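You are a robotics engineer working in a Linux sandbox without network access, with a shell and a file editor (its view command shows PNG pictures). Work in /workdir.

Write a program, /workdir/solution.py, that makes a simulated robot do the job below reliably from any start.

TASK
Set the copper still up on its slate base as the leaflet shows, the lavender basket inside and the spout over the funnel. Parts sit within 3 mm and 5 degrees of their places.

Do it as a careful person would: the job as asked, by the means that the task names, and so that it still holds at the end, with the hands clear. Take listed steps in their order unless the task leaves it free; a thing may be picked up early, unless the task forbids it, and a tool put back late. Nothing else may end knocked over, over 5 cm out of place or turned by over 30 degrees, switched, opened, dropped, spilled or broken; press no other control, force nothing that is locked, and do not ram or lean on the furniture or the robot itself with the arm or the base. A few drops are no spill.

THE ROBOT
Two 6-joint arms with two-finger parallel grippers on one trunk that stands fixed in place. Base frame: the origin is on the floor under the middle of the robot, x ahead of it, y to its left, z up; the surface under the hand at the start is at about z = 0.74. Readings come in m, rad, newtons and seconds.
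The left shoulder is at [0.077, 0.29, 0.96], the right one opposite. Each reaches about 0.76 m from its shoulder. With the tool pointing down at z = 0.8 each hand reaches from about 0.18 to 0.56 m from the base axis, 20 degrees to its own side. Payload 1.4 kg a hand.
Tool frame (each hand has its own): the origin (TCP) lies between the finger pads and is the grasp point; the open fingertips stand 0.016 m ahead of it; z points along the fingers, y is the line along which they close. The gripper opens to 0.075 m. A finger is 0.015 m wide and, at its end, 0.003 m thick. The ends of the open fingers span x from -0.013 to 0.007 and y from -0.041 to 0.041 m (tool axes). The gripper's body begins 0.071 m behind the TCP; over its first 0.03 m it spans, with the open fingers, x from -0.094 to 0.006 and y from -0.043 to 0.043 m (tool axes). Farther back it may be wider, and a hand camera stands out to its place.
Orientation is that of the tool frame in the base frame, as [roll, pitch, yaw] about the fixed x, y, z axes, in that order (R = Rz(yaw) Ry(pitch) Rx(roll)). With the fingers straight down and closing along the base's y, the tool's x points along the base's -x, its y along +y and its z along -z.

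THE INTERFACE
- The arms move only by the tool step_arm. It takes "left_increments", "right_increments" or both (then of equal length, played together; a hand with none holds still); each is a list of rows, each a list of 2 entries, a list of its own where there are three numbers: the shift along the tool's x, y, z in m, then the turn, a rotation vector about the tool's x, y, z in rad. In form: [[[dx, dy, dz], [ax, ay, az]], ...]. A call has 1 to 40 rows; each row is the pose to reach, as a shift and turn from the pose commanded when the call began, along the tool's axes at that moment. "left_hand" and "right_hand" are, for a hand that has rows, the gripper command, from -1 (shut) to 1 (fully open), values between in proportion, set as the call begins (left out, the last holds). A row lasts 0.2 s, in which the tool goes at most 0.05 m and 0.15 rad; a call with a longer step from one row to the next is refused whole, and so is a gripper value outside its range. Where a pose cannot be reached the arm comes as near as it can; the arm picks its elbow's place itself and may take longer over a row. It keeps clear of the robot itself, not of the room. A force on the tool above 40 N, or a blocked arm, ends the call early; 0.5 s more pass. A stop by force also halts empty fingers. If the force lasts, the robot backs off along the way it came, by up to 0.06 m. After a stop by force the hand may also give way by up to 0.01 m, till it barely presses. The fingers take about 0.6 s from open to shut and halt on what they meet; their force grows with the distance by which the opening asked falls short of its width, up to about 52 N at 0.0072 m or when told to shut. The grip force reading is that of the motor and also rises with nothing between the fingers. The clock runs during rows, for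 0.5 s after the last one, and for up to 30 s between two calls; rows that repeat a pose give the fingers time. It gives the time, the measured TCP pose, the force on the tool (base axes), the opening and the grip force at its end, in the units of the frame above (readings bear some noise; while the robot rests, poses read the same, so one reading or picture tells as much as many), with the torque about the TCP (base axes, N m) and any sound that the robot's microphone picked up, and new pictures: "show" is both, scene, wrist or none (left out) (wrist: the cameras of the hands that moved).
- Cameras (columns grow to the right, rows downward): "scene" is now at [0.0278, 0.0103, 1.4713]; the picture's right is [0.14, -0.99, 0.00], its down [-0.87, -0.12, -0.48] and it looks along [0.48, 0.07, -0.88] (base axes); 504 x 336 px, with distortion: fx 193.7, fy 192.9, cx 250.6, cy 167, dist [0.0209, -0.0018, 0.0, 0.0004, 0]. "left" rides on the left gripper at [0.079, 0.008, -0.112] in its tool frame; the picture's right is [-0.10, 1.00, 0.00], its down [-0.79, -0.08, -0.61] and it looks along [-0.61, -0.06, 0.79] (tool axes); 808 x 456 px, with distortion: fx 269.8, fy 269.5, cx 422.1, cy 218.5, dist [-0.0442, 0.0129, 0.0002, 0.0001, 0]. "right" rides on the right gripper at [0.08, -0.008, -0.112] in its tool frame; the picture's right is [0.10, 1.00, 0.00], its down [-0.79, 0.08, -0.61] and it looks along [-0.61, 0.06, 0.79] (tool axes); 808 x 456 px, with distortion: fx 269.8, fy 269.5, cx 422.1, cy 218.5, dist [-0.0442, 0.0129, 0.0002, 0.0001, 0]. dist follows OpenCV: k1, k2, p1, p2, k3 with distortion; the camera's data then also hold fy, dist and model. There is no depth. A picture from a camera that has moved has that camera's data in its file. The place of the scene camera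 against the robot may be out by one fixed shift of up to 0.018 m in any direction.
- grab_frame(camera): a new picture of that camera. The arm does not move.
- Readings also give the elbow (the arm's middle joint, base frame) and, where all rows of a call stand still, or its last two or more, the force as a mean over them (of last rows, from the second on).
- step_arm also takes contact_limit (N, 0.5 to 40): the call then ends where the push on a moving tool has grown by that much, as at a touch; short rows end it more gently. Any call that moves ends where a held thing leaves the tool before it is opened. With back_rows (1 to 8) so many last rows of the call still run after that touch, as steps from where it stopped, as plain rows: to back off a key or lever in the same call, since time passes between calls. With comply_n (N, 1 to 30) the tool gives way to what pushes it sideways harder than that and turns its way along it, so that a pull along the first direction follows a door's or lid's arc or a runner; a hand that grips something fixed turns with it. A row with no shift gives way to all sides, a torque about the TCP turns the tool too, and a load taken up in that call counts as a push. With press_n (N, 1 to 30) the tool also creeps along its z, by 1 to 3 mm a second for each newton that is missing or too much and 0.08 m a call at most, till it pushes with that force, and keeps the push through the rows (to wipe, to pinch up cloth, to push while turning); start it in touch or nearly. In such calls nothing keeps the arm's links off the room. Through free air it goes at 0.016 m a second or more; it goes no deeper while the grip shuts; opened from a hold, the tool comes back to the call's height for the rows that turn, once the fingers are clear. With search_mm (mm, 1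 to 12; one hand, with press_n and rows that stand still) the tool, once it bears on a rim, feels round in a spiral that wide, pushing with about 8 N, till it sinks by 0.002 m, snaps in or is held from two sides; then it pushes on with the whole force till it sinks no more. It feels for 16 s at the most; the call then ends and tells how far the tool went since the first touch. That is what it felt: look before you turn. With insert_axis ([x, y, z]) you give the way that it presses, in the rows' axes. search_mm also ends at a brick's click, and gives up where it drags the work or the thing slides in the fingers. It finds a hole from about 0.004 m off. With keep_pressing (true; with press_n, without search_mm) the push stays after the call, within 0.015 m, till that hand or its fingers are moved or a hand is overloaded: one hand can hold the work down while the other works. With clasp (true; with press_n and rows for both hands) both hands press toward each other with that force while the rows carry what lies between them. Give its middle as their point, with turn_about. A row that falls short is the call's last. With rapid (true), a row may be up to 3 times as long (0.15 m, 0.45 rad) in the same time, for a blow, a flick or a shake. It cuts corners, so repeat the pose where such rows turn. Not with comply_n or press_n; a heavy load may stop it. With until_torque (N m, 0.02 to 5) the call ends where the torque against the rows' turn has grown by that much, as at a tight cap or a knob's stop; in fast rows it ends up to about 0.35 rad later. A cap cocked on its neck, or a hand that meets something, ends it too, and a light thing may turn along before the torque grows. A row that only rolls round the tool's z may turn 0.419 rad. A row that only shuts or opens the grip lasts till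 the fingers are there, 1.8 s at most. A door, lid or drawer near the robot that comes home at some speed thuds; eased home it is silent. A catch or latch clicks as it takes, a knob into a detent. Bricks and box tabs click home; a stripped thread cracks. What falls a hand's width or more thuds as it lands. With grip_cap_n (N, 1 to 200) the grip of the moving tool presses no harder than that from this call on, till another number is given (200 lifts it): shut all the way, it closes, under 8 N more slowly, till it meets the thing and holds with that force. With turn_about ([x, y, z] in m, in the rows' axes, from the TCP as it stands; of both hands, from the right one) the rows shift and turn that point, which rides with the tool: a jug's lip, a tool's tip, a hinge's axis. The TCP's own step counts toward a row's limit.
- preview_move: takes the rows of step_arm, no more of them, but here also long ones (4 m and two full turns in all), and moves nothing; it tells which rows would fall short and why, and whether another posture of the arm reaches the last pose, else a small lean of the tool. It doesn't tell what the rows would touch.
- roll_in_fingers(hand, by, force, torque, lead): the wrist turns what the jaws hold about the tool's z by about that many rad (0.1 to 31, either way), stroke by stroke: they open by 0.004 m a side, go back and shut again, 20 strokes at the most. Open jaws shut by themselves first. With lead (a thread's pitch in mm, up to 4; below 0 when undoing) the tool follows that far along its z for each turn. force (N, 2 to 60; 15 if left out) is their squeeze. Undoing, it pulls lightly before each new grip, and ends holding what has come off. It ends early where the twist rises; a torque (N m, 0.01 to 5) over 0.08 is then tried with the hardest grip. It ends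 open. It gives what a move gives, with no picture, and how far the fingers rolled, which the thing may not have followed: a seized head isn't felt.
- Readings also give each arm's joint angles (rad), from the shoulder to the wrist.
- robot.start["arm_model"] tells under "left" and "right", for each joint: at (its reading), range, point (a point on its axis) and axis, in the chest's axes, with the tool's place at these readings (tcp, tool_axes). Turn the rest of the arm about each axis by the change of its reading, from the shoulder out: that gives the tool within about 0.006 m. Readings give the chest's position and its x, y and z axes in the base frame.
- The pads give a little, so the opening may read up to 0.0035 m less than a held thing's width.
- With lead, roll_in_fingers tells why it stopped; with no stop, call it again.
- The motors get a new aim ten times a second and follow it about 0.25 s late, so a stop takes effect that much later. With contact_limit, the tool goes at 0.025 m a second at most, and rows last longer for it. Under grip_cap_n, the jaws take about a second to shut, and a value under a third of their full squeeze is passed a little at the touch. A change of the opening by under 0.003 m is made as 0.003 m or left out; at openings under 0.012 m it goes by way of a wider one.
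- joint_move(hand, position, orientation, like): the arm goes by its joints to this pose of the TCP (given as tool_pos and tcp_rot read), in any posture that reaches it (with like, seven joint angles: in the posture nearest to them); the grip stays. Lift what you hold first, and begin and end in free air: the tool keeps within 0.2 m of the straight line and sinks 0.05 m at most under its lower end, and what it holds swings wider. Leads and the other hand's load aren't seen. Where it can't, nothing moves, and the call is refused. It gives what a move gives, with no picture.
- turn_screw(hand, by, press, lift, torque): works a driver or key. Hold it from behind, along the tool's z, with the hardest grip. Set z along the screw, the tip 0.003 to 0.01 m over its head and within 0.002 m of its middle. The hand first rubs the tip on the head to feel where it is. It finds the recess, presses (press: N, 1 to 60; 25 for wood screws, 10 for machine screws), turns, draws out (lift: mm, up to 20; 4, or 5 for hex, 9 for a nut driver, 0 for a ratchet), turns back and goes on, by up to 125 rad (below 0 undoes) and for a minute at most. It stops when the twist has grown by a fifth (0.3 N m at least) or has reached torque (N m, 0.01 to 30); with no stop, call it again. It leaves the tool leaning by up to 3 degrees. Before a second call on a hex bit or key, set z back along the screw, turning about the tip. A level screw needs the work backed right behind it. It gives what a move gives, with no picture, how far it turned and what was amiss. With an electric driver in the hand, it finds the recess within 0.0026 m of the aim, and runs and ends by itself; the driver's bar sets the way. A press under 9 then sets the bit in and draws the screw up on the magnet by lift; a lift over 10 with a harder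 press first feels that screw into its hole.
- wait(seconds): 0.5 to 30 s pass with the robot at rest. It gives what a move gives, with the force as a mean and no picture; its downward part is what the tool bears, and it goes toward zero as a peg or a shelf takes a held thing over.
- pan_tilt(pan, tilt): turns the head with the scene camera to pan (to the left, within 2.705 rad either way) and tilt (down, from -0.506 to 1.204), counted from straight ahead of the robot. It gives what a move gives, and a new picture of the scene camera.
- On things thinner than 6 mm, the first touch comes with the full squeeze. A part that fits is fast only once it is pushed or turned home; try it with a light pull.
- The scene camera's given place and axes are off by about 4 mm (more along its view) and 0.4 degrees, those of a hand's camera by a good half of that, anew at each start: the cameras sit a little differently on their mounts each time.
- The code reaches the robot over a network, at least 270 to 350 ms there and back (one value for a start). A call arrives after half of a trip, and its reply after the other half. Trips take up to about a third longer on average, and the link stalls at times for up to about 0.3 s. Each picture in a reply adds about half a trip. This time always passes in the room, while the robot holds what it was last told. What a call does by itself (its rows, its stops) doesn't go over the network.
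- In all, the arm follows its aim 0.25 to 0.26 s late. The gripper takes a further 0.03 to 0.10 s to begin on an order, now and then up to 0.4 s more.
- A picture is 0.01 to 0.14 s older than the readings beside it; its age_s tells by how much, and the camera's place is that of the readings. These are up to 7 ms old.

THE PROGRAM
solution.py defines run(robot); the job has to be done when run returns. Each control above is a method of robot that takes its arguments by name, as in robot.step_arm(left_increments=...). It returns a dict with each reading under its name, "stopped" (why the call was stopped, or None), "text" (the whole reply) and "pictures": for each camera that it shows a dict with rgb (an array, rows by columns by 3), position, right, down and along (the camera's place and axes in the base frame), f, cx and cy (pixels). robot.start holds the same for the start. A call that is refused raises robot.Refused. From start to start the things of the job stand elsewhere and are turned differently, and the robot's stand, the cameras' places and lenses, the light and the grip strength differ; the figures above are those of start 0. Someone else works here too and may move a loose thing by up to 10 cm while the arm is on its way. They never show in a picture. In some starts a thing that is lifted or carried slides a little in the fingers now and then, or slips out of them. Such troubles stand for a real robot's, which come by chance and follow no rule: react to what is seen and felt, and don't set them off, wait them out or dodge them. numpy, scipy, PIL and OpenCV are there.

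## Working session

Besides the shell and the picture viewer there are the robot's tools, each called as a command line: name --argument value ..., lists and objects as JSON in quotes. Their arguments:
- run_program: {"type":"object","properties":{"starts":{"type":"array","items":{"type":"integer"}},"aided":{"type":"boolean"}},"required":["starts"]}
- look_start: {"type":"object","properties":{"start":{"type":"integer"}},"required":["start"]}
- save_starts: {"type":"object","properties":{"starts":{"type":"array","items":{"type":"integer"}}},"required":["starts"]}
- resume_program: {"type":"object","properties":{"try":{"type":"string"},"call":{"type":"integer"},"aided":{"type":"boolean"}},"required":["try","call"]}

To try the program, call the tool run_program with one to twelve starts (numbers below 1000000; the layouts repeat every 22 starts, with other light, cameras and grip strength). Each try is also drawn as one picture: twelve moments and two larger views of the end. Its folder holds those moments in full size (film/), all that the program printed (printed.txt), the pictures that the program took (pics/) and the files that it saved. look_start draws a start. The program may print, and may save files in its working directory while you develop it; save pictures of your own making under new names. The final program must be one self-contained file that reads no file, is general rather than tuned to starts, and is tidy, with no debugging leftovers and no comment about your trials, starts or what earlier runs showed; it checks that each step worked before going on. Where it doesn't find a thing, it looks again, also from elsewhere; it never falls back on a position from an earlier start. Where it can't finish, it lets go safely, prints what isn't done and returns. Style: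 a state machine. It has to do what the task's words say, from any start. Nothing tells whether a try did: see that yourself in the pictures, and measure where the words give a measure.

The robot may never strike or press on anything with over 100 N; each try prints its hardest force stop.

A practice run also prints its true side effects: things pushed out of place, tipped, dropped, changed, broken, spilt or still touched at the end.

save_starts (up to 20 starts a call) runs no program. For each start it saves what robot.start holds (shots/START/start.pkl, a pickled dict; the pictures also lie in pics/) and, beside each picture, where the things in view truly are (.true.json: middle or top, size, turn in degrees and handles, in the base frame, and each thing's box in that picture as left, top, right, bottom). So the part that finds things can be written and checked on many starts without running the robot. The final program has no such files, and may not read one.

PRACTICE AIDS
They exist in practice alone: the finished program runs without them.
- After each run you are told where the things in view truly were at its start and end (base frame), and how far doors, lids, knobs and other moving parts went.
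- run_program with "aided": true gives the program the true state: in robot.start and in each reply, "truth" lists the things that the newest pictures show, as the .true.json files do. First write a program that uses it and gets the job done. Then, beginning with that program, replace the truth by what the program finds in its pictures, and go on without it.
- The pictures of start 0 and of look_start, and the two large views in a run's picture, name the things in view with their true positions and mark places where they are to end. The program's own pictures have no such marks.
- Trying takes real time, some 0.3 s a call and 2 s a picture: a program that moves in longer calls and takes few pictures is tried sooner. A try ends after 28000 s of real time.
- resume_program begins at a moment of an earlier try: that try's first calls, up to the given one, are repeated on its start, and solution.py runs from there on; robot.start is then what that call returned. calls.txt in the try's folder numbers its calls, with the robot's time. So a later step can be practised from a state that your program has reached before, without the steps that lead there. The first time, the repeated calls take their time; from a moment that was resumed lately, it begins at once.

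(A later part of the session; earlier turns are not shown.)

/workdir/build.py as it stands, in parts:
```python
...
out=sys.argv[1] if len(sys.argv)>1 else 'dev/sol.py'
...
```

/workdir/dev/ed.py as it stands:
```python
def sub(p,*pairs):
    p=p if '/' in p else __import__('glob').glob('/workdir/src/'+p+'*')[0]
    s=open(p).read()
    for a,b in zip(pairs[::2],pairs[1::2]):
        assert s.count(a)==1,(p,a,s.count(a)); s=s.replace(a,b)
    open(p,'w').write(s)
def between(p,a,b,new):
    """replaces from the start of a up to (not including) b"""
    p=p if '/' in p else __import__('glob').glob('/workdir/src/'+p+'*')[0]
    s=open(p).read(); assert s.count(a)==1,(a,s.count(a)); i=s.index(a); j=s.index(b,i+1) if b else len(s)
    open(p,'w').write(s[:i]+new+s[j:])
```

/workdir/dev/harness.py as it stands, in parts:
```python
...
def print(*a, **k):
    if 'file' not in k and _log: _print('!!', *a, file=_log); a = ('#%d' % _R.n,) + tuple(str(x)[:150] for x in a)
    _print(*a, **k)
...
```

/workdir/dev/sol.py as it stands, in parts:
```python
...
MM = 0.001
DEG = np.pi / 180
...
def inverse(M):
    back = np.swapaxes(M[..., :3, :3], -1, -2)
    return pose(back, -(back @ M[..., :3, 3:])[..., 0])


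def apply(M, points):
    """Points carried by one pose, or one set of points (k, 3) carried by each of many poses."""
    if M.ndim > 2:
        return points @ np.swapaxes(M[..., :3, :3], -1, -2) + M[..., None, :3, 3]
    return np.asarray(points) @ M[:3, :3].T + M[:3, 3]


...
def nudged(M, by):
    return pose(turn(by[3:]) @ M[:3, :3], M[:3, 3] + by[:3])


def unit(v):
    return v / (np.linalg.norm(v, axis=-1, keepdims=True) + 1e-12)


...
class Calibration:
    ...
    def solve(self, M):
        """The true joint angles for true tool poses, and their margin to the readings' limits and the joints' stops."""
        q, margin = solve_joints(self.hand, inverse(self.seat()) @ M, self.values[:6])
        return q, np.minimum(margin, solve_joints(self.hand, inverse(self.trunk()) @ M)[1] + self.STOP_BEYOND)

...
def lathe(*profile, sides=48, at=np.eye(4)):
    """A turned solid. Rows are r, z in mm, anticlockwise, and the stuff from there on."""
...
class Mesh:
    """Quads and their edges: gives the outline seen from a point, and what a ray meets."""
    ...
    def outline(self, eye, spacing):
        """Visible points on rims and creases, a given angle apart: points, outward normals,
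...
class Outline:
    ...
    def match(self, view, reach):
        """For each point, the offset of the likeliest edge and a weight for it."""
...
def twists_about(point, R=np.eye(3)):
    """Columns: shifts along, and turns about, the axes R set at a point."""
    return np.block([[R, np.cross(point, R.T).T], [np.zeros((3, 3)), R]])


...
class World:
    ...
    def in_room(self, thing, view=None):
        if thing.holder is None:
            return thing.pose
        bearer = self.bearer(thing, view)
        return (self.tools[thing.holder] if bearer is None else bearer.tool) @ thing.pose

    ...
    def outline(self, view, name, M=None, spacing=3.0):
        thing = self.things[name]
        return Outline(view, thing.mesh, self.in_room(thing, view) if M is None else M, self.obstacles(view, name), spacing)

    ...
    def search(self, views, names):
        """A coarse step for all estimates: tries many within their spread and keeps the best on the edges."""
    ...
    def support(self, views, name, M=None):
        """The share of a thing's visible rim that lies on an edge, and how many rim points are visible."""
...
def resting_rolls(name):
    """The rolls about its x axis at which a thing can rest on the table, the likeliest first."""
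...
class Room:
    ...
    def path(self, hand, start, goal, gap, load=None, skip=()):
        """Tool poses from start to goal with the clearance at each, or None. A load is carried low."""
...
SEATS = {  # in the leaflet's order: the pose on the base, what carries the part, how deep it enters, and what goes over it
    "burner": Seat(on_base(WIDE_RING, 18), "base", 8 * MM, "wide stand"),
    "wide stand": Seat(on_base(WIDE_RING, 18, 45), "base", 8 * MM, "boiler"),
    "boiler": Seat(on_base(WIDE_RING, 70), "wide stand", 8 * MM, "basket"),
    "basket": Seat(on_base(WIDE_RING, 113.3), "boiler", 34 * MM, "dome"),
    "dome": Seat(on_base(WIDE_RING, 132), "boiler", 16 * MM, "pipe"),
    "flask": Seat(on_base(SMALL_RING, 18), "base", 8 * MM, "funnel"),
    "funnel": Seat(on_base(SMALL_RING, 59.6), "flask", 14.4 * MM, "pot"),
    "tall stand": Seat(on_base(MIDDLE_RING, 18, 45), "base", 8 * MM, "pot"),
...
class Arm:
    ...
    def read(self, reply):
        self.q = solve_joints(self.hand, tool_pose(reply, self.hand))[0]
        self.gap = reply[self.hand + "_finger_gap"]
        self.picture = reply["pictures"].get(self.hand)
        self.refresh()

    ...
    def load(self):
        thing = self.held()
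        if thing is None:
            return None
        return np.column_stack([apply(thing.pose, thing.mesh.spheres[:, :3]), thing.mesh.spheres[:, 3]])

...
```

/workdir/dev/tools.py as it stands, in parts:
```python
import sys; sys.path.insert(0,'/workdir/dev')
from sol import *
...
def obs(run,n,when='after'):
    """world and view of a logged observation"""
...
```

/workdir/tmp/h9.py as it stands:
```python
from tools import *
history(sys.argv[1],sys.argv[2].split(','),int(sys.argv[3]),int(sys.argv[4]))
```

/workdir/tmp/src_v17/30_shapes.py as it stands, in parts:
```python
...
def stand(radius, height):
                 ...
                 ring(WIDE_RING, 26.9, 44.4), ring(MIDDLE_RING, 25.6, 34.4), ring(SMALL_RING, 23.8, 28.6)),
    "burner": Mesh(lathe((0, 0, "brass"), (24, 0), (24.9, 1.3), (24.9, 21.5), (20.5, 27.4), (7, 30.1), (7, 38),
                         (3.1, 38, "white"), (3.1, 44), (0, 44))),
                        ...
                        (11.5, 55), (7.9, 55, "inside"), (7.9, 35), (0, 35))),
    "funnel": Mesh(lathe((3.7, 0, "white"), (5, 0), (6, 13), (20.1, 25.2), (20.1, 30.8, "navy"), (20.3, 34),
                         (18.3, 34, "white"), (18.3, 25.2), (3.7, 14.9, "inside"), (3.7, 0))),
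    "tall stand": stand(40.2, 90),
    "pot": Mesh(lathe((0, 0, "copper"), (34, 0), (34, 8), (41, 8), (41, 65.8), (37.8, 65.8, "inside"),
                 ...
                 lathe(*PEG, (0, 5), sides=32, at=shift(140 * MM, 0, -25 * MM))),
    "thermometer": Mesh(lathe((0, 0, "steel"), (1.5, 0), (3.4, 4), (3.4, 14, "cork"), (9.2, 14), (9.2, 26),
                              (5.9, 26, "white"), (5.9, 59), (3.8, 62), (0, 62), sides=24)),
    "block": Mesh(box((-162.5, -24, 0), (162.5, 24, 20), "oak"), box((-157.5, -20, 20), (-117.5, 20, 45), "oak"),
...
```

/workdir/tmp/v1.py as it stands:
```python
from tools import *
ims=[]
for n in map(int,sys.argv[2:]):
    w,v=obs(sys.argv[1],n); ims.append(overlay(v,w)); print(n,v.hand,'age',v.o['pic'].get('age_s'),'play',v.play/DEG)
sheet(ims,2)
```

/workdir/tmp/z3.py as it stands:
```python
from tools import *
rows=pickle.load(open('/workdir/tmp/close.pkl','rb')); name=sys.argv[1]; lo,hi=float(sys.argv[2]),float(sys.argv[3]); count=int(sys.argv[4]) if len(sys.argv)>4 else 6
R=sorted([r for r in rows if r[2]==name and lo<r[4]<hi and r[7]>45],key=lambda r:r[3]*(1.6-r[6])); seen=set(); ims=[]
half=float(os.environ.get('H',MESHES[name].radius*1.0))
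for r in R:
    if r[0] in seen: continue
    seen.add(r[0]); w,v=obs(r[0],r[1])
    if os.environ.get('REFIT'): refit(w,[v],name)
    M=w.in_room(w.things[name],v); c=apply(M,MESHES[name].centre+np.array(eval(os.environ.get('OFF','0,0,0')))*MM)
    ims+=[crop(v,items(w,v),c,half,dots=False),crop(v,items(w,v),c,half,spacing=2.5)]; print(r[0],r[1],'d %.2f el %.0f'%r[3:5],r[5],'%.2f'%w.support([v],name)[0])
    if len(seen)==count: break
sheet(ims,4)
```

View /workdir/tmp/a.png

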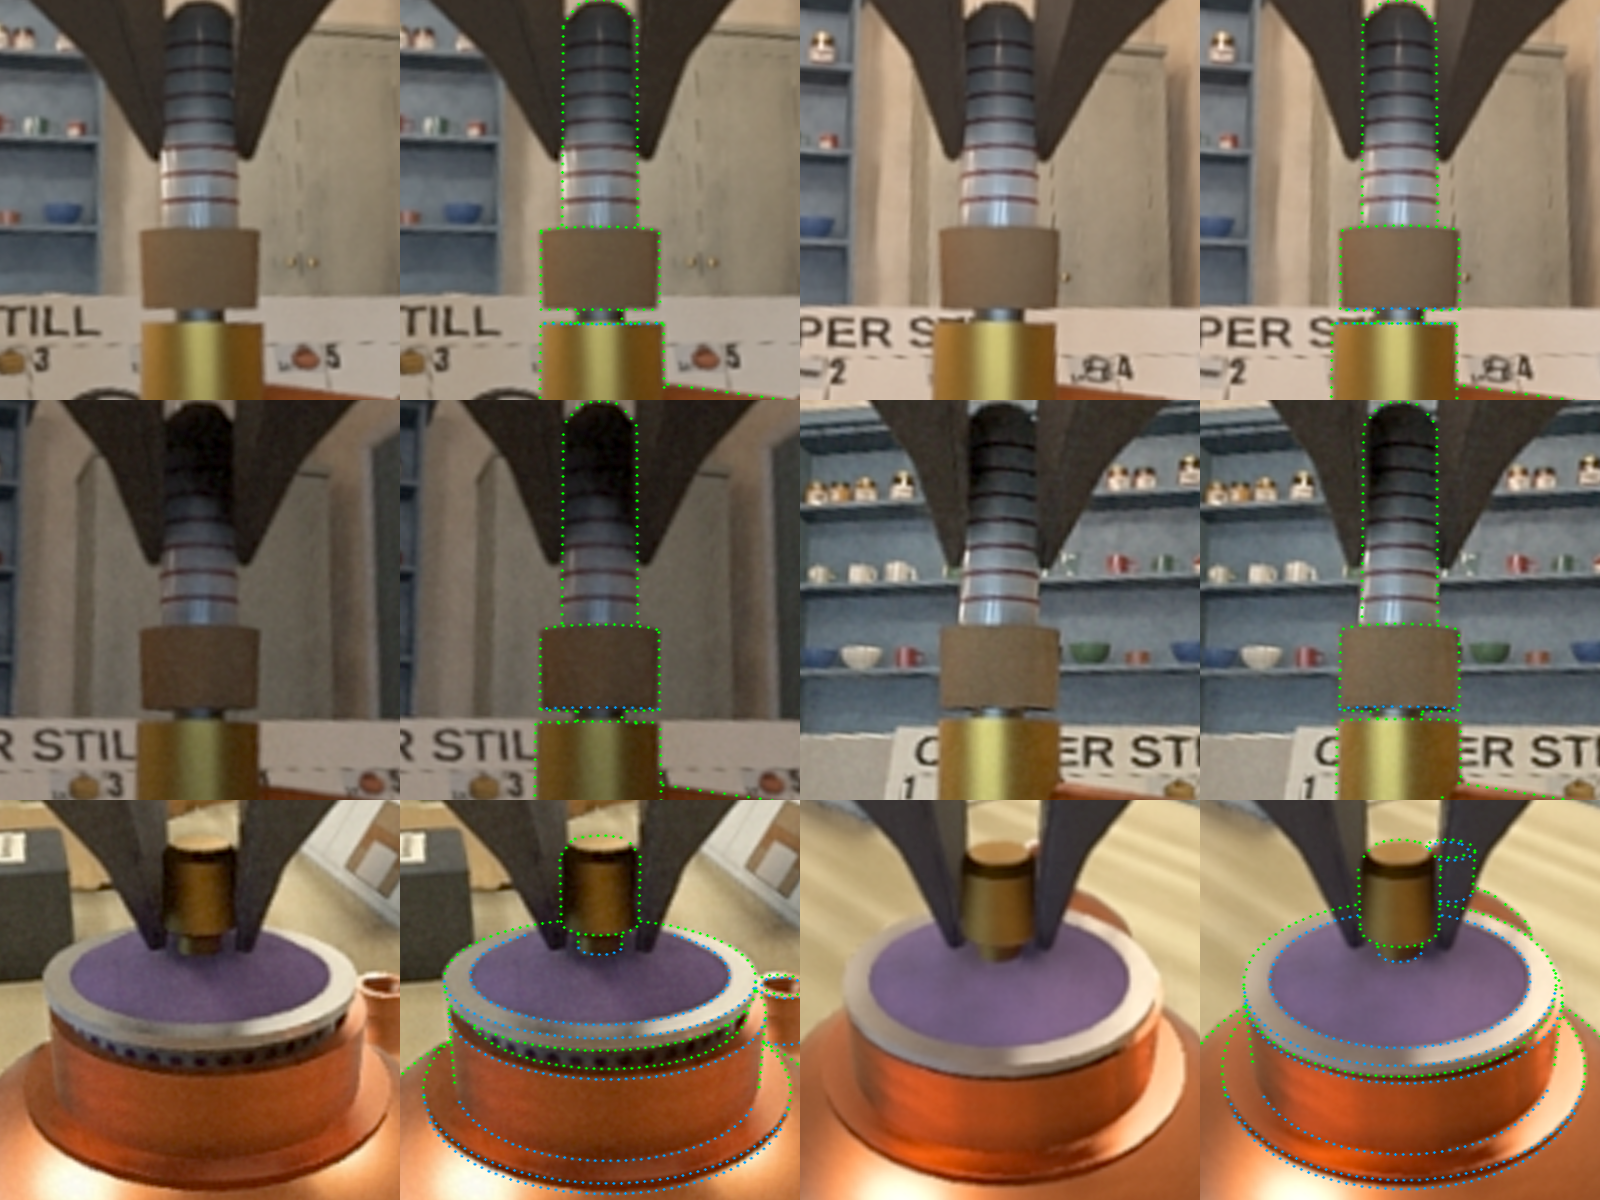

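```bash
cd /workdir && cat > dev/profile.py <<'E'
from tools import *
import ast,re
rows=pickle.load(open('/workdir/tmp/close.pkl','rb'))
def pick(name,count=36):
    R=[r for r in rows if r[2]==name and r[7]>45]; out=[]; rnd=np.random.default_rng(0)
    for lo,hi in((-90,20),(20,35),(35,50),(50,90)):
        S=sorted([r for r in R if lo<=r[4]<hi],key=lambda r:r[3]*rnd.uniform(1,1.3)); seen=collections.Counter()
        for r in S:
            if seen[r[0]]<1 and sum(seen.values())<count//4: seen[r[0]]+=1; out.append(r)
    return out
def fitprofile(name,P,fixed=(),iters=5,extra=(),sides=48):
    data=[]
    for r in pick(name):
        if (r[0],r[1]) in(('026_start92',157),('026_start92',166)): continue
        w,v=obs(r[0],r[1]); data.append([w,v,w.in_room(w.things[name],v).copy(),np.zeros(6)])
    rz=np.array([p[:2] for p in P],float); rz0=rz.copy(); n=len(rz)
    for it in range(iters):
        mesh=Mesh(lathe(*[(*a,*p[2:]) for a,p in zip(rz,P)],sides=sides),*extra)
        N=np.eye(2*n)/1.0**2; g=-(rz-rz0).ravel()/1.0**2; keep=[]; sup=[]
        for i,j in fixed: N[2*i+j,2*i+j]+=1e6
        for d in data:
            w,v,M0,mv=d; M=nudged(M0,mv); w.things[name].mesh=mesh
            o=w.outline(v,name,M,2.0); off,wt=o.match(v,2.5 if it<2 else 1.5); wt=wt*min(1,40/wt.sum())/.5**2
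            sup.append(w.support([v],name,M)[0])
            L=apply(inverse(M),o.points)/MM; q=np.c_[np.hypot(L[:,0],L[:,1]),L[:,2]]
            a,b=rz[:-1],rz[1:]; t=np.clip(((q[:,None]-a)*(b-a)).sum(-1)/(((b-a)**2).sum(-1)+1e-9),0,1); dist=np.linalg.norm(a+t[...,None]*(b-a)-q[:,None],axis=-1)
            k=dist.argmin(1); t=t[np.arange(len(k)),k]; on=dist.min(1)<.25
            pull=o.wrench[:,:3]@M[:3,:3]*MM; pr=(pull[:,:2]*unit(L[:,:2])).sum(1); J=np.zeros((len(k),2*n)); I=np.arange(len(k))
            for kk,s in((k,1-t),(k+1,t)): J[I,2*kk]+=s*pr*on; J[I,2*kk+1]+=s*pull[:,2]*on
            K=o.wrench@twists_about(M[:3,3]); pr_=np.diag(1/np.r_[[.7*MM]*3,[1*DEG]*3]**2)
            A=(K.T*wt)@K+pr_; B=(K.T*wt)@J; c=(K.T*wt)@off-pr_@mv; Ai=np.linalg.inv(A)
            N+=(J.T*wt)@J-B.T@Ai@B; g+=(J.T*wt)@off-B.T@Ai@c; keep.append((Ai,B,c))
        s=np.linalg.solve(N,g); rz+=s.reshape(-1,2)
        for d,(Ai,B,c) in zip(data,keep): d[3]=d[3]+Ai@(c-B@s)
        print(name,it,'support %.3f'%np.mean(sup),len(data))
    sd=np.sqrt(np.diag(np.linalg.inv(N))).reshape(-1,2)
    print(' '.join('(%.1f,%.1f)->(%.1f,%.1f)%s'%(*a,*b,'' if max(s)<.5 else '?') for a,b,s in zip(rz0,rz,sd)))
    return rz
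if __name__=='__main__':
    src=open('/workdir/src/30_shapes.py').read()
    for name in sys.argv[1:]:
        m=re.search(r'"%s": Mesh\(lathe\((.*?\))(, sides=\d+)?\)[,)]'%name,src,re.S); P=ast.literal_eval('['+m.group(1)+']')
        fitprofile(name,P,[(i,0) for i,p in enumerate(P) if p[0]==0]+[(i,1) for i,p in enumerate(P) if p[1] in(0,max(q[1] for q in P))],extra=[] if name!='pot' else [lathe((0, 50, "brass"), (11.5, 50), (11.5, 90), (8.6, 90, "inside"), (6.7, 84), (6.7, 70), (0, 70))])
E
cp -r src tmp/src_v18
python - <<'E'
import sys; sys.path.insert(0,'/workdir/dev')
from ed import *
sub('30','''(3.7, 0, "white"), (5, 0), (6, 13), (20.1, 25.2), (20.1, 30.8, "navy"), (20.3, 34),
                         (18.3, 34, "white"), (18.3, 25.2), (3.7, 14.9, "inside"), (3.7, 0))),''','''(2.8, 0, "white"), (4, 0), (6, 4), (6, 13), (11.3, 13), (20.1, 24), (20.1, 30.6, "navy"),
                         (20.3, 34), (18.3, 34, "white"), (18.3, 25.2), (3.7, 14.9, "inside"), (2.8, 0))),''')
E
python build.py; mv dev/profile.py dev/proffit.py; time ./py dev/proffit.py funnel flask burner basket boiler dome thermometer pot | grep -v " [123] support"
```

```text
funnel 0 support 0.744 32
funnel 4 support 0.941 32
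(2.8,0.0)->(2.8,-0.0)? (4.0,0.0)->(4.3,-0.0) (6.0,4.0)->(6.2,3.7) (6.0,13.0)->(6.3,13.0)? (11.3,13.0)->(11.5,13.7) (20.1,24.0)->(20.0,24.7) (20.1,30.6)->(20.2,30.8) (20.3,34.0)->(20.3,34.0) (18.3,34.0)->(18.3,34.0) (18.3,25.2)->(18.5,25.2) (3.7,14.9)->(3.9,14.8) (2.8,0.0)->(2.8,0.0)?
flask 0 support 0.885 29
flask 4 support 0.907 29
(0.0,0.0)->(-0.0,0.0) (22.0,0.0)->(22.0,0.0) (22.0,8.6)->(22.3,8.9) (22.0,25.4)->(22.2,25.8) (22.0,30.7)->(22.0,30.7) (11.5,43.2)->(11.4,42.9) (11.5,55.0)->(11.5,55.0) (7.9,55.0)->(7.9,55.0) (7.9,35.0)->(7.9,35.0)? (0.0,35.0)->(0.0,35.0)?
burner 0 support 0.902 18
burner 4 support 0.943 18
(0.0,0.0)->(0.0,-0.0) (24.0,0.0)->(23.9,0.0) (24.9,1.3)->(25.1,1.6) (24.9,21.5)->(25.0,21.7) (20.5,27.4)->(20.0,27.8) (7.0,30.1)->(6.9,30.0) (7.0,38.0)->(6.9,37.9) (3.1,38.0)->(3.4,38.0) (3.1,44.0)->(3.0,44.0) (0.0,44.0)->(0.0,44.0)
basket 0 support 0.846 35
basket 4 support 0.861 35
(0.0,0.0)->(-0.0,0.0) (22.5,0.0)->(21.6,0.0) (23.7,2.0)->(24.5,3.7) (23.7,33.7)->(23.0,33.6)? (28.0,33.7)->(28.0,33.8) (28.0,35.8)->(28.1,35.9) (23.4,35.8)->(23.4,35.9) (3.9,40.0)->(4.0,40.2) (3.9,44.7)->(3.9,44.6)? (6.9,44.7)->(6.9,44.8) (6.9,56.5)->(6.9,56.8) (5.0,59.0)->(5.0,59.0) (0.0,59.0)->(-0.0,59.0)
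boiler 0 support 0.935 36
boiler 4 support 0.953 36
(0.0,0.0)->(0.0,-0.0) (44.0,0.0)->(44.3,-0.0) (44.0,8.0)->(44.4,7.7)? (50.9,8.0)->(50.9,7.8) (53.7,15.6)->(53.8,15.7) (55.0,29.4)->(54.9,29.8) (52.3,43.0)->(51.9,44.0) (44.5,54.5)->(44.0,55.0) (34.6,60.0)->(34.4,60.0) (34.6,62.0)->(34.5,62.0) (28.8,62.0)->(28.8,61.9) (28.8,77.0)->(28.8,77.0) (25.6,77.0)->(25.6,77.0) (25.6,20.0)->(25.6,20.0)? (0.0,20.0)->(0.0,20.0)?
dome 0 support 0.801 36
dome 4 support 0.874 36
(0.0,40.0)->(0.0,40.0)? (31.0,30.0)->(31.0,30.0)? (31.0,0.0)->(31.4,-0.0)? (34.0,0.0)->(34.0,-0.0) (34.0,16.7)->(34.0,16.8) (39.5,23.0)->(40.0,23.9) (41.9,32.6)->(41.9,32.8) (39.2,42.6)->(39.0,43.0) (27.9,53.0)->(28.1,52.9) (11.5,63.3)->(11.4,63.0) (11.5,83.0)->(11.5,83.0) (8.6,83.0)->(8.7,83.0) (6.7,77.0)->(6.9,77.0)? (6.7,60.0)->(6.7,60.0)? (0.0,60.0)->(0.0,60.0)?
thermometer 0 support 0.886 32
thermometer 4 support 0.908 32
(0.0,0.0)->(0.0,-0.0) (1.5,0.0)->(1.9,0.0) (3.4,4.0)->(3.7,4.0) (3.4,14.0)->(3.7,14.1) (9.2,14.0)->(8.9,13.9) (9.2,26.0)->(9.4,25.9) (5.9,26.0)->(6.0,26.0) (5.9,59.0)->(6.0,58.8) (3.8,62.0)->(4.0,62.0) (0.0,62.0)->(0.0,62.0)
pot 0 support 0.868 36
pot 4 support 0.894 36
(0.0,0.0)->(-0.0,0.0) (34.0,0.0)->(33.9,0.0) (34.0,8.0)->(34.2,7.8)? (41.0,8.0)->(40.9,7.6) (41.0,65.8)->(41.0,65.8) (37.8,65.8)->(37.8,65.8) (37.8,15.0)->(37.8,15.0)? (0.0,15.0)->(0.0,15.0)?
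real	0m42.185s
user	0m41.859s
sys	0m0.889s
```

```bash
cd /workdir && python - <<'E'
import sys; sys.path.insert(0,'/workdir/dev')
from ed import *
between('30','''    "burner": Mesh(''','''    "tall stand": stand(''','''    "burner": Mesh(lathe((0, 0, "brass"), (24, 0), (25, 1.5), (25, 21.7), (20, 27.8), (7, 30), (7, 38),
                         (3.1, 38, "white"), (3.1, 44), (0, 44))),
    "wide stand": stand(50.2, 60),
    "boiler": Mesh(lathe((0, 0, "copper"), (44.2, 0), (44.2, 8), (50.9, 8), (53.8, 15.7), (55, 29.8), (52, 44),
                         (44, 55), (34.5, 60), (34.5, 62), (28.8, 62), (28.8, 77), (25.6, 77, "inside"),
                         (25.6, 20), (0, 20))),
    "basket": Mesh(lathe((0, 0, "steel"), (21.6, 0), (23.9, 3.3), (23.9, 33.7), (28, 33.7), (28, 35.8),
                         (23.4, 35.8, "lavender"), (3.9, 40.2, "brass"), (3.9, 44.8), (6.9, 44.8), (6.9, 56.8),
                         (5, 59), (0, 59))),
    "dome": Mesh(lathe((0, 40, "inside"), (31, 30), (31, 0, "copper"), (34, 0), (34, 16.8), (40, 24), (42, 32.8),
                       (39, 43), (28, 53), (11.5, 63), (11.5, 83), (8.7, 83, "inside"), (6.8, 77), (6.8, 60), (0, 60))),
    "flask": Mesh(lathe((0, 0, "glass"), (22, 0), (22.1, 8.8, "navy"), (22.1, 25.7, "glass"), (22, 30.7), (11.5, 43),
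                        (11.5, 55), (7.9, 55, "inside"), (7.9, 35), (0, 35))),
    "funnel": Mesh(lathe((2.8, 0, "white"), (4.2, 0), (6.1, 3.8), (6.1, 13.5), (11.5, 13.5), (20, 24.7), (20.2, 30.8, "navy"),
                         (20.3, 34), (18.3, 34, "white"), (18.4, 25.2), (3.9, 14.8, "inside"), (2.8, 0))),
''')
sub('30','''(0, 0, "steel"), (1.5, 0), (3.4, 4), (3.4, 14, "cork"), (9.2, 14), (9.2, 26),
                              (5.9, 26, "white"), (5.9, 59), (3.8, 62), (0, 62), sides=24)),''','''(0, 0, "steel"), (1.8, 0), (3.6, 4), (3.6, 14, "cork"), (9, 14), (9.4, 26),
                              (6, 26, "white"), (6, 58.8), (4, 62), (0, 62), sides=24)),''')
sub('65','"flask", 14.4 * MM','"flask", 13.5 * MM')
E
cat dev/ed.py; sed -n 36,62p src/30_shapes.py; python build.py; ./py -c "
from tools import *
for k in SEATS: print(k,np.array(resting_rolls(k))/DEG)"; cat rp st; H=.03 REFIT=1 ./py tmp/z3.py funnel -25 30 4
```

```text
def sub(p,*pairs):
    p=p if '/' in p else __import__('glob').glob('/workdir/src/'+p+'*')[0]
    s=open(p).read()
    for a,b in zip(pairs[::2],pairs[1::2]):
        assert s.count(a)==1,(p,a,s.count(a)); s=s.replace(a,b)
    open(p,'w').write(s)
def between(p,a,b,new):
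    """replaces from the start of a up to (not including) b"""
    p=p if '/' in p else __import__('glob').glob('/workdir/src/'+p+'*')[0]
    s=open(p).read(); assert s.count(a)==1,(a,s.count(a)); i=s.index(a); j=s.index(b,i+1) if b else len(s)
    open(p,'w').write(s[:i]+new+s[j:])

WIDE_RING, MIDDLE_RING, SMALL_RING = -92.5, 47.5, 119.6
PEG = ((0, -13, "brass"), (3, -13), (5, -9), (5, 0), (10.4, 0), (10.4, 5))
HOLES = (2.5, 62.5, 132.5)
MESHES = {
    "base": Mesh(slab(315.4, 130.1),
                 ring(WIDE_RING, 26.9, 44.4), ring(MIDDLE_RING, 25.6, 34.4), ring(SMALL_RING, 23.8, 28.6)),
    "burner": Mesh(lathe((0, 0, "brass"), (24, 0), (25, 1.5), (25, 21.7), (20, 27.8), (7, 30), (7, 38),
                         (3.1, 38, "white"), (3.1, 44), (0, 44))),
    "wide stand": stand(50.2, 60),
    "boiler": Mesh(lathe((0, 0, "copper"), (44.2, 0), (44.2, 8), (50.9, 8), (53.8, 15.7), (55, 29.8), (52, 44),
                         (44, 55), (34.5, 60), (34.5, 62), (28.8, 62), (28.8, 77), (25.6, 77, "inside"),
                         (25.6, 20), (0, 20))),
    "basket": Mesh(lathe((0, 0, "steel"), (21.6, 0), (23.9, 3.3), (23.9, 33.7), (28, 33.7), (28, 35.8),
                         (23.4, 35.8, "lavender"), (3.9, 40.2, "brass"), (3.9, 44.8), (6.9, 44.8), (6.9, 56.8),
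                         (5, 59), (0, 59))),
    "dome": Mesh(lathe((0, 40, "inside"), (31, 30), (31, 0, "copper"), (34, 0), (34, 16.8), (40, 24), (42, 32.8),
                       (39, 43), (28, 53), (11.5, 63), (11.5, 83), (8.7, 83, "inside"), (6.8, 77), (6.8, 60), (0, 60))),
    "flask": Mesh(lathe((0, 0, "glass"), (22, 0), (22.1, 8.8, "navy"), (22.1, 25.7, "glass"), (22, 30.7), (11.5, 43),
                        (11.5, 55), (7.9, 55, "inside"), (7.9, 35), (0, 35))),
    "funnel": Mesh(lathe((2.8, 0, "white"), (4.2, 0), (6.1, 3.8), (6.1, 13.5), (11.5, 13.5), (20, 24.7), (20.2, 30.8, "navy"),
                         (20.3, 34), (18.3, 34, "white"), (18.4, 25.2), (3.9, 14.8, "inside"), (2.8, 0))),
    "tall stand": stand(40.2, 90),
    "pot": Mesh(lathe((0, 0, "copper"), (34, 0), (34, 8), (41, 8), (41, 65.8), (37.8, 65.8, "inside"),
                      (37.8, 15), (0, 15)),
                lathe((0, 50, "brass"), (11.5, 50), (11.5, 90), (8.6, 90, "inside"), (6.7, 84), (6.7, 70), (0, 70)),
                bent_tube((40, 23.5), (72.3, 18.5), (72.3, 6), 5, 3, "brass", 12)),
burner [  0.  90. 136.]
wide stand [ 0. 90.]
boiler [  0. 125.]
basket [  0.  82. 135.]
dome [  0.  76. 124.]
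flask [  0.  90. 113.]
funnel [  0.  57. 180.]
tall stand [ 0. 90.]
pot [   0.   49.  -49.   90.  -90.  140. -140.]
pipe [ 91. -91.]
thermometer [96.]
#!/bin/bash
cd /workdir; ls -d runs/$1* | sed 's/runs.//' | xargs -P2 -n1 ./py dev/replay.py | sort | cut -c1-250
#!/bin/bash
cd /workdir; ls -d "$@" | sed 's/runs.//' | xargs -P2 -n1 ./py dev/surveytest.py | sort | cut -c1-250
025_start80 232 d 0.13 el 29 False 0.93
026_start92 157 d 0.14 el -11 True 0.94
024_start87 264 d 0.15 el 8 False 0.94
023_start48 139 d 0.15 el 20 True 0.85
```

```bash
cd /workdir && ./lg 026_start94 350 378 | cut -c1-160; ./py tmp/h9.py 026_start94 "tall stand,pot" 350 400 | cut -c1-200; echo; ./lg 026_start99 238 272 | cut -c1-160;  ./py tmp/h9.py 026_start99 "pot,pipe,thermometer" 238 272 | cut -c1-250
```

```text
 #350 r rows 2 [ 2 -10 -1 -39 3 1] F [ 0 1 -2] gap 21.8 miss [-1.2 -0.5 -0.6] 0.5deg
 #351 r rows 2 [ 1 -11 -9 -29 -3 -1] F [ 0 0 -2] gap 21.8 miss [ 0.1 -0.7 -0.9] 0.3deg
SET_DOWN pot #351 t=785 
 #352 r rows 2 [ 1 -6 -8 -31 1 -2] F [ 0 0 -1] gap 21.8 miss [-0.8 0.6 1.1] 0.3deg
RELEASE pot #352 t=786 
 #353 r rows 1 [ 0 -5 -4 -21 -2 -1] F [ 1 0 -1] gap 40.8
 #354 r rows 1 [-1 -1 -3 1 -4 0] F [-1 -1 2] gap 40.8
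 #355 r rows 10 [-2 -5 2 8 -6 -1] F [0 2 0] gap 40.8 miss [1. 0.4 0.5] 0.4deg
 OBS #355 pot 0.94/198 d1.2 [] 0.6s
CHECK pot #355 t=792 
PLAN pot #355 t=792 
APPROACH pot #355 t=792 right seat cost 1.9 lean 30/30
 #356 r rows 11 [ 3 6 -3 0 7 7] F [-1 -3 -1] gap 40.8 miss [travel] 0.7
 OBS #356 pot 0.92/202 d0.2 [] 0.8s
 #357 r rows 7 [ -1 -5 21 -20 -4 -3] F [-1 -1 0] gap 40.8 miss [ 1. -0.4 -0.2] 0.5deg
 OBS #357 pot 0.92/264 d0.1 [] 0.6s
GRASP pot #357 t=800 
 #358 r rows 5 [ -3 -1 8 -11 -6 0] F [-1 -1 -1] gap 40.8 miss [-0.2 0.2 -0.6] 0.3deg
 #359 r rows 1 [-2 1 -2 4 -5 1] F [0 2 1] gap 22.6
LIFT pot #359 t=804 
 #360 r rows 6 [ 0 -22 -8 -15 6 0] F [ 0 -1 -4] gap 21.8 miss [-2. -2. 0.5] 0.5deg
CARRY pot #360 t=806 
 #361 r rows 23 [ -7 -3 -9 -14 -13 -7] F [ 0 1 -1] gap 21.8 miss [travel] 2.2
 OBS #361 pot 0.89/276 d2.6 [] 0.7s
 #362 r rows 4 [ -3 -5 -12 -10 -9 -4] F [-2 0 -2] gap 21.8 miss [travel] 1.1
 OBS #362 pot 0.90/273 d0.9 [] 0.9s
LOWER pot #362 t=814 
 #363 r rows 3 [ -1 -13 -6 -19 -10 3] F [-2 0 -3] gap 21.8 miss [-1.7 -1.8 -1. ] 0.5deg
 #364 r rows 2 [ 0 -10 -7 -14 -12 1] F [-3 0 -2] gap 21.8 miss [ 0.4 -0.9 0.5] 0.2deg
 #365 r rows 2 [ 1 -7 -10 -10 -7 1] F [ 0 -1 -2] gap 21.8 miss [0.7 0.6 1. ] 0.4deg
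 #366 r rows 2 [ -1 -8 -5 -16 -9 -3] F [ 0 0 -2] gap 21.8 miss [-1. 0.3 0.3] 0.3deg
 #367 r rows 2 [ -2 -11 -8 -12 -9 -4] F [ 0 0 -2] gap 21.8 miss [-0. 0.4 -1.1] 0.1deg
 #368 r rows 2 [ -3 -10 -1 -19 -9 -2] F [ 0 0 -2] gap 21.8 miss [0. 0.4 1.2] 0.2deg
 #369 r rows 2 [ -2 -2 -11 -11 -9 -2] F [ 0 0 -1] gap 21.8 miss [-0.5 -0.1 0.3] 0.2deg
CENTRE pot #369 t=824 
 #370 r rows 1 [ -2 -2 -11 -11 -9 -2] F [-1 -1 -2] gap 21.8
 OBS #370 pot 0.86/273 d0.0 [] 0.7s
 #371 r rows 2 [ -2 -2 -13 -11 -10 -3] F [-1 0 -2] gap 21.8 miss [0. 0.1 0.3] 0.1deg
SET_DOWN pot #371 t=827 
 #372 r rows 2 [ -2 -6 2 -20 -9 -2] F [-1 0 0] gap 21.8 miss [1.4 0.4 1.6] 0.1deg
RELEASE pot #372 t=828 
 #373 r rows 1 [ -2 -5 1 -5 -11 -2] F [-2 0 -2] gap 40.8
 #374 r rows 1 [ 0 0 1 -4 -1 0] F [ 0 0 -1] gap 40.8
 #375 r rows 11 [-5 -8 7 -3 -8 -6] F [-1 0 -2] gap 40.8 miss [0.4 0.4 1.6] 0.3deg
 OBS #375 pot 0.97/198 d1.1 [] 0.6s
CHECK pot #375 t=834 
 SITS [-0.2 2.4 0.8] tilt 0.1 yaw -1.4
 #376 r rows 11 [-4 11 1 -6 0 -6] F [0 0 0] gap 40.8 miss [travel] 2.3
 OBS #376 pot 0.89/156 d0.2 [] 0.5s
 #377 r rows 31 [ 2 -3 4 -1 3 4] F [2 0 0] gap 40.8 miss [travel] 1.0
 OBS #377 pot 0.95/233 d0.2 [] 0.5s
 #378 r rows 25 [-4 -3 -1 1 -8 -5] F [0 1 0] gap 40.8 miss [travel] 1.5
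 OBS #378 pot 0.91/150 d0.2 [] 0.9s
!! pot: it does not sit in its place
RECOVER pot #378 t=853 

355 r  | tall  true [49.  2. 63.] yaw 90 tilt 0 err [-1.  -0.3  0.6] -0.0 | pot true [-223. -102.   45.] yaw -52 tilt 0 err [-1.4 -0.5  0.2] -0.9
356 r  | tall  true [49.  2. 63.] yaw 90 tilt 0 err [-1.  -0.3  0.6] 0.0 | pot true [-223. -102.   45.] yaw -52 tilt 0 err [-1.6 -0.5  0.2] -0.8
357 r  | tall  true [49.  2. 63.] yaw 90 tilt 0 err [-0.9 -0.3  0.6] -0.1 | pot true [-223. -102.   45.] yaw -52 tilt 0 err [-1.6 -0.6  0.3] -0.8
361 r  | tall  true [49.  2. 63.] yaw 90 tilt 0 err [-1.  -0.3  0.6] -0.1 | pot* true [ 64.  -4. 165.] yaw -6 tilt 1 err [ 0.3 -0.7  1.4] -1.2
362 r  | tall  true [49.  2. 63.] yaw 90 tilt 0 err [-1.  -0.3  0.6] -0.0 | pot* true [ 65.   0. 164.] yaw 1 tilt 0 err [ 0.2 -0.2  0.8] 2.0
370 r  | tall  true [49.  2. 63.] yaw 90 tilt 0 err [-1.1 -0.4  0.6] -0.0 | pot* true [ 66.   1. 147.] yaw -2 tilt 0 err [-0.2 -0.4  1.3] 1.9
375 r  | tall  true [49.  2. 63.] yaw 90 tilt 0 err [-1.1 -0.3  0.6] -0.0 | pot true [ 65.   2. 145.] yaw -2 tilt 0 err [-0.6  0.   0.8] 0.6
376 r  | tall  true [49.  2. 63.] yaw 90 tilt 0 err [-1.1 -0.4  0.6] -0.0 | pot true [ 65.   2. 145.] yaw -2 tilt 0 err [-0.4 -0.2  0.9] 0.1
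377 r  | tall  true [49.  2. 63.] yaw 90 tilt 0 err [-0.9 -0.4  0.7] 0.0 | pot true [ 65.   2. 145.] yaw -2 tilt 0 err [-0.2 -0.1  1.2] 0.1
378 r  | tall  true [49.  2. 63.] yaw 90 tilt 0 err [-0.8 -0.4  0.7] 0.0 | pot true [ 65.   2. 145.] yaw -2 tilt 0 err [-0.1 -0.1  1. ] 0.1
381 r  | tall  true [49.  2. 63.] yaw 90 tilt 0 err [-0.9 -0.3  0.7] 0.0 | pot true [ 65.   2. 145.] yaw -2 tilt 0 err [-0.2 -0.1  0.9] 0.1
382 r  | tall  true [49.  2. 63.] yaw 90 tilt 0 err [-1.  -0.3  0.7] -0.0 | pot true [ 65.   2. 145.] yaw -2 tilt 0 err [-0.3 -0.1  0.9] 0.2
386 r  | tall  true [49.  1. 63.] yaw 90 tilt 0 err [-1.   0.6  0.6] 0.0 | pot* true [ 66.   1. 165.] yaw 7 tilt 1 err [-0.7  0.3  0.9] 1.1
387 r  | tall  true [49.  1. 63.] yaw 90 tilt 0 err [-1.   0.6  0.6] 0.0 | pot* true [ 64.  -1. 165.] yaw -1 tilt 0 err [0.1 0.4 1.1] 1.1
393 r  | tall  true [49.  1. 63.] yaw 90 tilt 0 err [-1.   0.7  0.6] 0.0 | pot* true [ 65.   1. 148.] yaw -1 tilt 0 err [-0.4  0.1  1. ] 0.8
400 r  | tall  true [49.  1. 63.] yaw 90 tilt 0 err [-1.   0.6  0.6] -0.0 | pot true [ 64.   1. 145.] yaw -1 tilt 0 err [0.1 0.4 0.6] 1.0


 #238 l rows 12 [ 0 14 -16 9 3 2] F [0 1 1] gap 24.3 miss [travel] 0.9
 OBS #238 therm 0.82/60 d0.3 [] 0.3s
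 #239 l rows 7 [ 2 14 -12 5 4 3] F [0 1 1] gap 24.3 miss [-0.2 1.1 0.3] 0.1deg
 OBS #239 therm 0.84/79 d0.1 [] 0.3s
GRASP thermometer #239 t=619 
 #240 l rows 5 [ 4 11 -7 -4 3 -1] F [-1 1 4] gap 24.3 miss [-0.8 -0.5 0.9] 0.4deg
 #241 l rows 2 [ 4 11 -1 -9 1 -1] F [-1 2 2] gap 24.3 miss [-0.8 -0.5 1.3] 0.1deg
 #242 l rows 2 [ 5 10 4 -13 0 0] F [-1 1 2] gap 24.3 miss [-0.8 -0.5 1.2] 0.1deg
 #243 l rows 1 [ 6 12 0 -10 1 2] F [ 0 -3 2] gap 17.9
LIFT thermometer #243 t=626 
 #244 l rows 5 [ 4 -10 2 -2 0 0] F [ 0 -1 -1] gap 17.9 miss [ 0.5 -0.5 -2. ] 0.0deg
CARRY thermometer #244 t=628 
 #245 l rows 30 [ 2 3 -3 -7 -2 -8] F [0 1 0] gap 17.9 miss [travel] 0.6
 OBS #245 therm 0.76/75 d0.8 [] 0.4s
LOWER thermometer #245 t=635 
 #246 l rows 2 [ -3 6 7 -18 -10 5] F [ 0 -1 0] gap 17.9 miss [0.1 0.3 0.4] 0.4deg
 #247 l rows 2 [ -1 3 3 -11 0 1] F [0 0 1] gap 17.9 miss [-0.4 0.9 -1. ] 0.4deg
 #248 l rows 2 [-1 3 0 -8 -3 1] F [ 1 -2 2] gap 17.9 miss [-0.2 -0.2 -0.1] 0.2deg
 #249 l rows 3 [ 0 5 2 -11 -3 2] F [0 0 1] gap 17.9 miss [-0.2 -0.4 0.1] 0.1deg
 #250 l rows 2 [ -2 10 1 -10 -6 4] F [-1 0 1] gap 17.9 miss [-0.1 0.2 0.7] 0.3deg
 #251 l rows 2 [-2 2 1 -2 -7 0] F [0 0 0] gap 17.9 miss [ 0.7 -0.6 -0.8] 0.2deg
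 #252 l rows 2 [ 1 0 1 -7 -2 -1] F [-1 2 0] gap 17.9 miss [-0.8 0.2 0. ] 0.2deg
CENTRE thermometer #252 t=645 
 #253 l rows 1 [ 1 0 1 -7 -2 -1] F [ 0 1 -1] gap 17.9
 OBS #253 therm 0.81/48 d0.1 [] 0.4s
 #254 l rows 2 [ 1 2 2 -10 -1 -4] F [ 0 0 -1] gap 17.9 miss [-0.3 0.2 0.1] 0.2deg
SET_DOWN thermometer #254 t=648 
 #255 l rows 2 [ 0 4 8 -9 2 -3] F [0 0 1] gap 17.9 miss [1.2 0. 2.5] 0.4deg
 #256 l rows 2 [ 1 9 12 -4 3 -2] F [-1 -1 2] gap 17.7 miss [ 2. -1.1 6. ] 1.1deg
RELEASE thermometer #256 t=650 
 #257 l rows 1 [ 2 0 3 8 5 -3] F [0 0 2] gap 24.5
 #258 l rows 1 [-2 -2 1 -9 0 0] F [ 1 0 -2] gap 24.5
 #259 l rows 10 [ -1 2 5 -28 -6 14] F [-1 -2 1] gap 24.5 miss [-1. 1.1 -0.5] 0.6deg
 #260 l rows 1 [ -1 0 6 -15 -5 6] F [-2 -2 2] gap 24.5
 OBS #260 dome 0.89/47 d5.3|pot 0.79/47 d5.1|therm 0.87/39 d3.3 [] 0.6s
CHECK thermometer #260 t=658 
 SITS [-1.3 2.9 -2.4] tilt 0.2 yaw -179.8
 #261 l rows 13 [ -3 1 -2 25 -3 -18] F [-2 1 -1] gap 24.5 miss [travel] 4.9
 FAR #261 4.9
 OBS #261 dome 0.61/70 d1.7|pipe 0.86/85 d1.1|therm 0.91/47 d3.5 [] 0.5s
 #262 l rows 24 [ 0 -4 4 -5 3 3] F [0 0 0] gap 24.5 miss [travel] 0.6
 #263 l rows 1 [ 0 -4 4 -5 3 3] F [1 0 1] gap 24.5
 OBS #263 dome 0.92/114 d4.5|pot 0.59/121 d1.4|therm 0.83/52 d3.2 [] 1.0s
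!! thermometer: it does not sit in its place
RECOVER thermometer #263 t=670 
 #264 l rows 1 [0 0 0 0 1 1] F [0 1 0] gap 24.5
 #265 l rows 1 [0 0 0 0 1 1] F [0 0 0] gap 24.5
PLAN thermometer #265 t=674 
GO_BACK thermometer #265 t=674 
 #266 l rows 15 [ 3 6 -7 8 5 9] F [-1 2 -2] gap 24.5 miss [travel] 1.6
 #267 l rows 1 [ 3 6 -6 8 5 9] F [-2 2 -1] gap 24.5
 OBS #267 pot 0.87/226 d4.8 [] 2.1s
 #268 l rows 11 [-3 -3 0 0 -2 -1] F [ 2 -2 1] gap 24.5 miss [travel] 0.6
 OBS #268 [] 0.6s
PLAN thermometer #268 t=686 
PLAN the still #268 t=686 
INSPECT the still #268 t=686 
 #269 l rows 9 [-1 -5 7 0 6 1] F [ 2 -1 0] gap 24.5 miss [travel] 2.4
 OBS #269 [] 0.4s
 #270 l rows 23 [5 1 0 1 1 0] F [0 0 0] gap 24.5 miss [travel] 1.1
 #271 r rows 19 [ 1 6 -4 1 -7 -2] F [0 0 0] gap 29.3 miss [travel] 0.5
 OBS #271 [] 0.6s
 #272 r rows 19 [-1 8 -6 2 2 5] F [0 0 0] gap 29.3 miss [travel] 1.0
!! The still is set up.
TRUE burn(-1,0,0|0,0) wide(1,1,0|0,0) boil(-1,0,-0|0,0) bask(1,-1,-0|0,0) dome(-2,0,0|0,0) flas(-2,0,0|0,0) funn(-1,0,0|0,0) tall(-2,1,0|0,0) pot(-3,1,0|0,0) pi
END

238 l  | pot true [ 62.   1. 145.] yaw 0 tilt 0 err [1.1 0.2 0.6] 0.8 | pipe true [-24.   1. 216.] yaw 0 tilt 0 err [ 0.6 -0.6  0.8] 0.5 | therm true [280. -52.   9.] yaw 41 tilt 96 err [0.6 0.2 0.3]
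239 l  | pot true [ 62.   1. 145.] yaw 0 tilt 0 err [1.1 0.2 0.6] 0.8 | pipe true [-24.   1. 216.] yaw 0 tilt 0 err [ 0.6 -0.6  0.7] 0.6 | therm true [280. -52.   9.] yaw 41 tilt 96 err [0.6 0.2 0.2]
245 l  | pot true [ 62.   1. 145.] yaw 0 tilt 0 err [1.  0.2 0.6] 0.8 | pipe true [-24.   1. 216.] yaw 0 tilt 0 err [ 0.7 -0.6  0.8] 0.6 | therm* true [-91.  -1. 294.] yaw -127 tilt 0 err [0.6 1.4 1.2]
253 l  | pot true [ 62.   1. 145.] yaw 0 tilt 0 err [0.8 0.4 0.5] 0.8 | pipe true [-24.   0. 216.] yaw 1 tilt 1 err [0.6 0.2 1. ] -0.4 | therm* true [-94.  -2. 274.] yaw -126 tilt 1 err [0.7 1.4 1. ]
260 l  | pot true [ 62.   1. 145.] yaw 0 tilt 0 err [ 3.2  2.3 -3.5] -1.7 | pipe true [-24.   1. 216.] yaw 1 tilt 0 err [ 0.8 -1.   1.5] -0.3 | therm true [-94.   1. 272.] yaw -126 tilt 0 err [ 0.2  1.9 -2.4]
261 l  | pot true [ 62.   1. 145.] yaw 0 tilt 0 err [ 1.4  2.6 -3.8] -1.8 | pipe true [-24.   1. 216.] yaw 1 tilt 0 err [-0.6 -0.8  1.6] -0.3 | therm true [-94.   1. 272.] yaw -126 tilt 0 err [-1.9  0.6  0.2]
263 l  | pot true [ 62.   1. 145.] yaw 0 tilt 0 err [ 2.3  1.8 -2.9] -3.0 | pipe true [-24.   1. 216.] yaw 1 tilt 0 err [-0.2 -1.1  2.1] -0.4 | therm true [-94.   1. 272.] yaw -126 tilt 0 err [-0.  -1.2  2.3]
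267 l  | pot true [ 62.   1. 145.] yaw 0 tilt 0 err [ 0.9 -0.8  0.7] -1.1 | pipe true [-24.   1. 216.] yaw 1 tilt 0 err [ 0.2 -1.1  1.9] -0.5 | therm true [-94.   1. 272.] yaw -126 tilt 0 err [ 0.2 -1.2  1.7]
268 l  | pot true [ 62.   1. 145.] yaw 0 tilt 0 err [ 1.  -0.5  1.4] -0.8 | pipe true [-24.   1. 216.] yaw 1 tilt 0 err [ 0.3 -1.3  1.7] -0.5 | therm true [-94.   1. 272.] yaw -126 tilt 0 err [ 0.2 -1.1  1.6]
269 l  | pot true [ 62.   1. 145.] yaw 0 tilt 0 err [ 0.6 -0.3  1.2] -0.7 | pipe true [-24.   1. 216.] yaw 1 tilt 0 err [ 0.1 -0.9  1.6] -0.5 | therm true [-94.   1. 272.] yaw -126 tilt 0 err [ 0.1 -1.   1.5]
271 r  | pot true [ 62.   1. 145.] yaw 0 tilt 0 err [1.1 0.1 0.8] -0.7 | pipe true [-24.   1. 216.] yaw 1 tilt 0 err [ 0.3 -0.8  1.5] -0.5 | therm true [-94.   1. 272.] yaw -126 tilt 0 err [ 0.3 -0.9  1.5]
```

```bash
cd /workdir && ./py tmp/v1.py 026_start99 253 260 261 263
```

```text
253 left age 0.045 play [-0.11  0.04  0.06  0.04  0.13 -0.06]
260 left age 0.026 play [-0.05 -0.01 -0.03  0.   -0.07  0.07]
261 left age 0.032 play [-0.14 -0.02 -0.13 -0.47  0.01 -0.02]
263 left age 0.028 play [ 0.12 -0.01 -0.    0.05 -0.03 -0.07]
```

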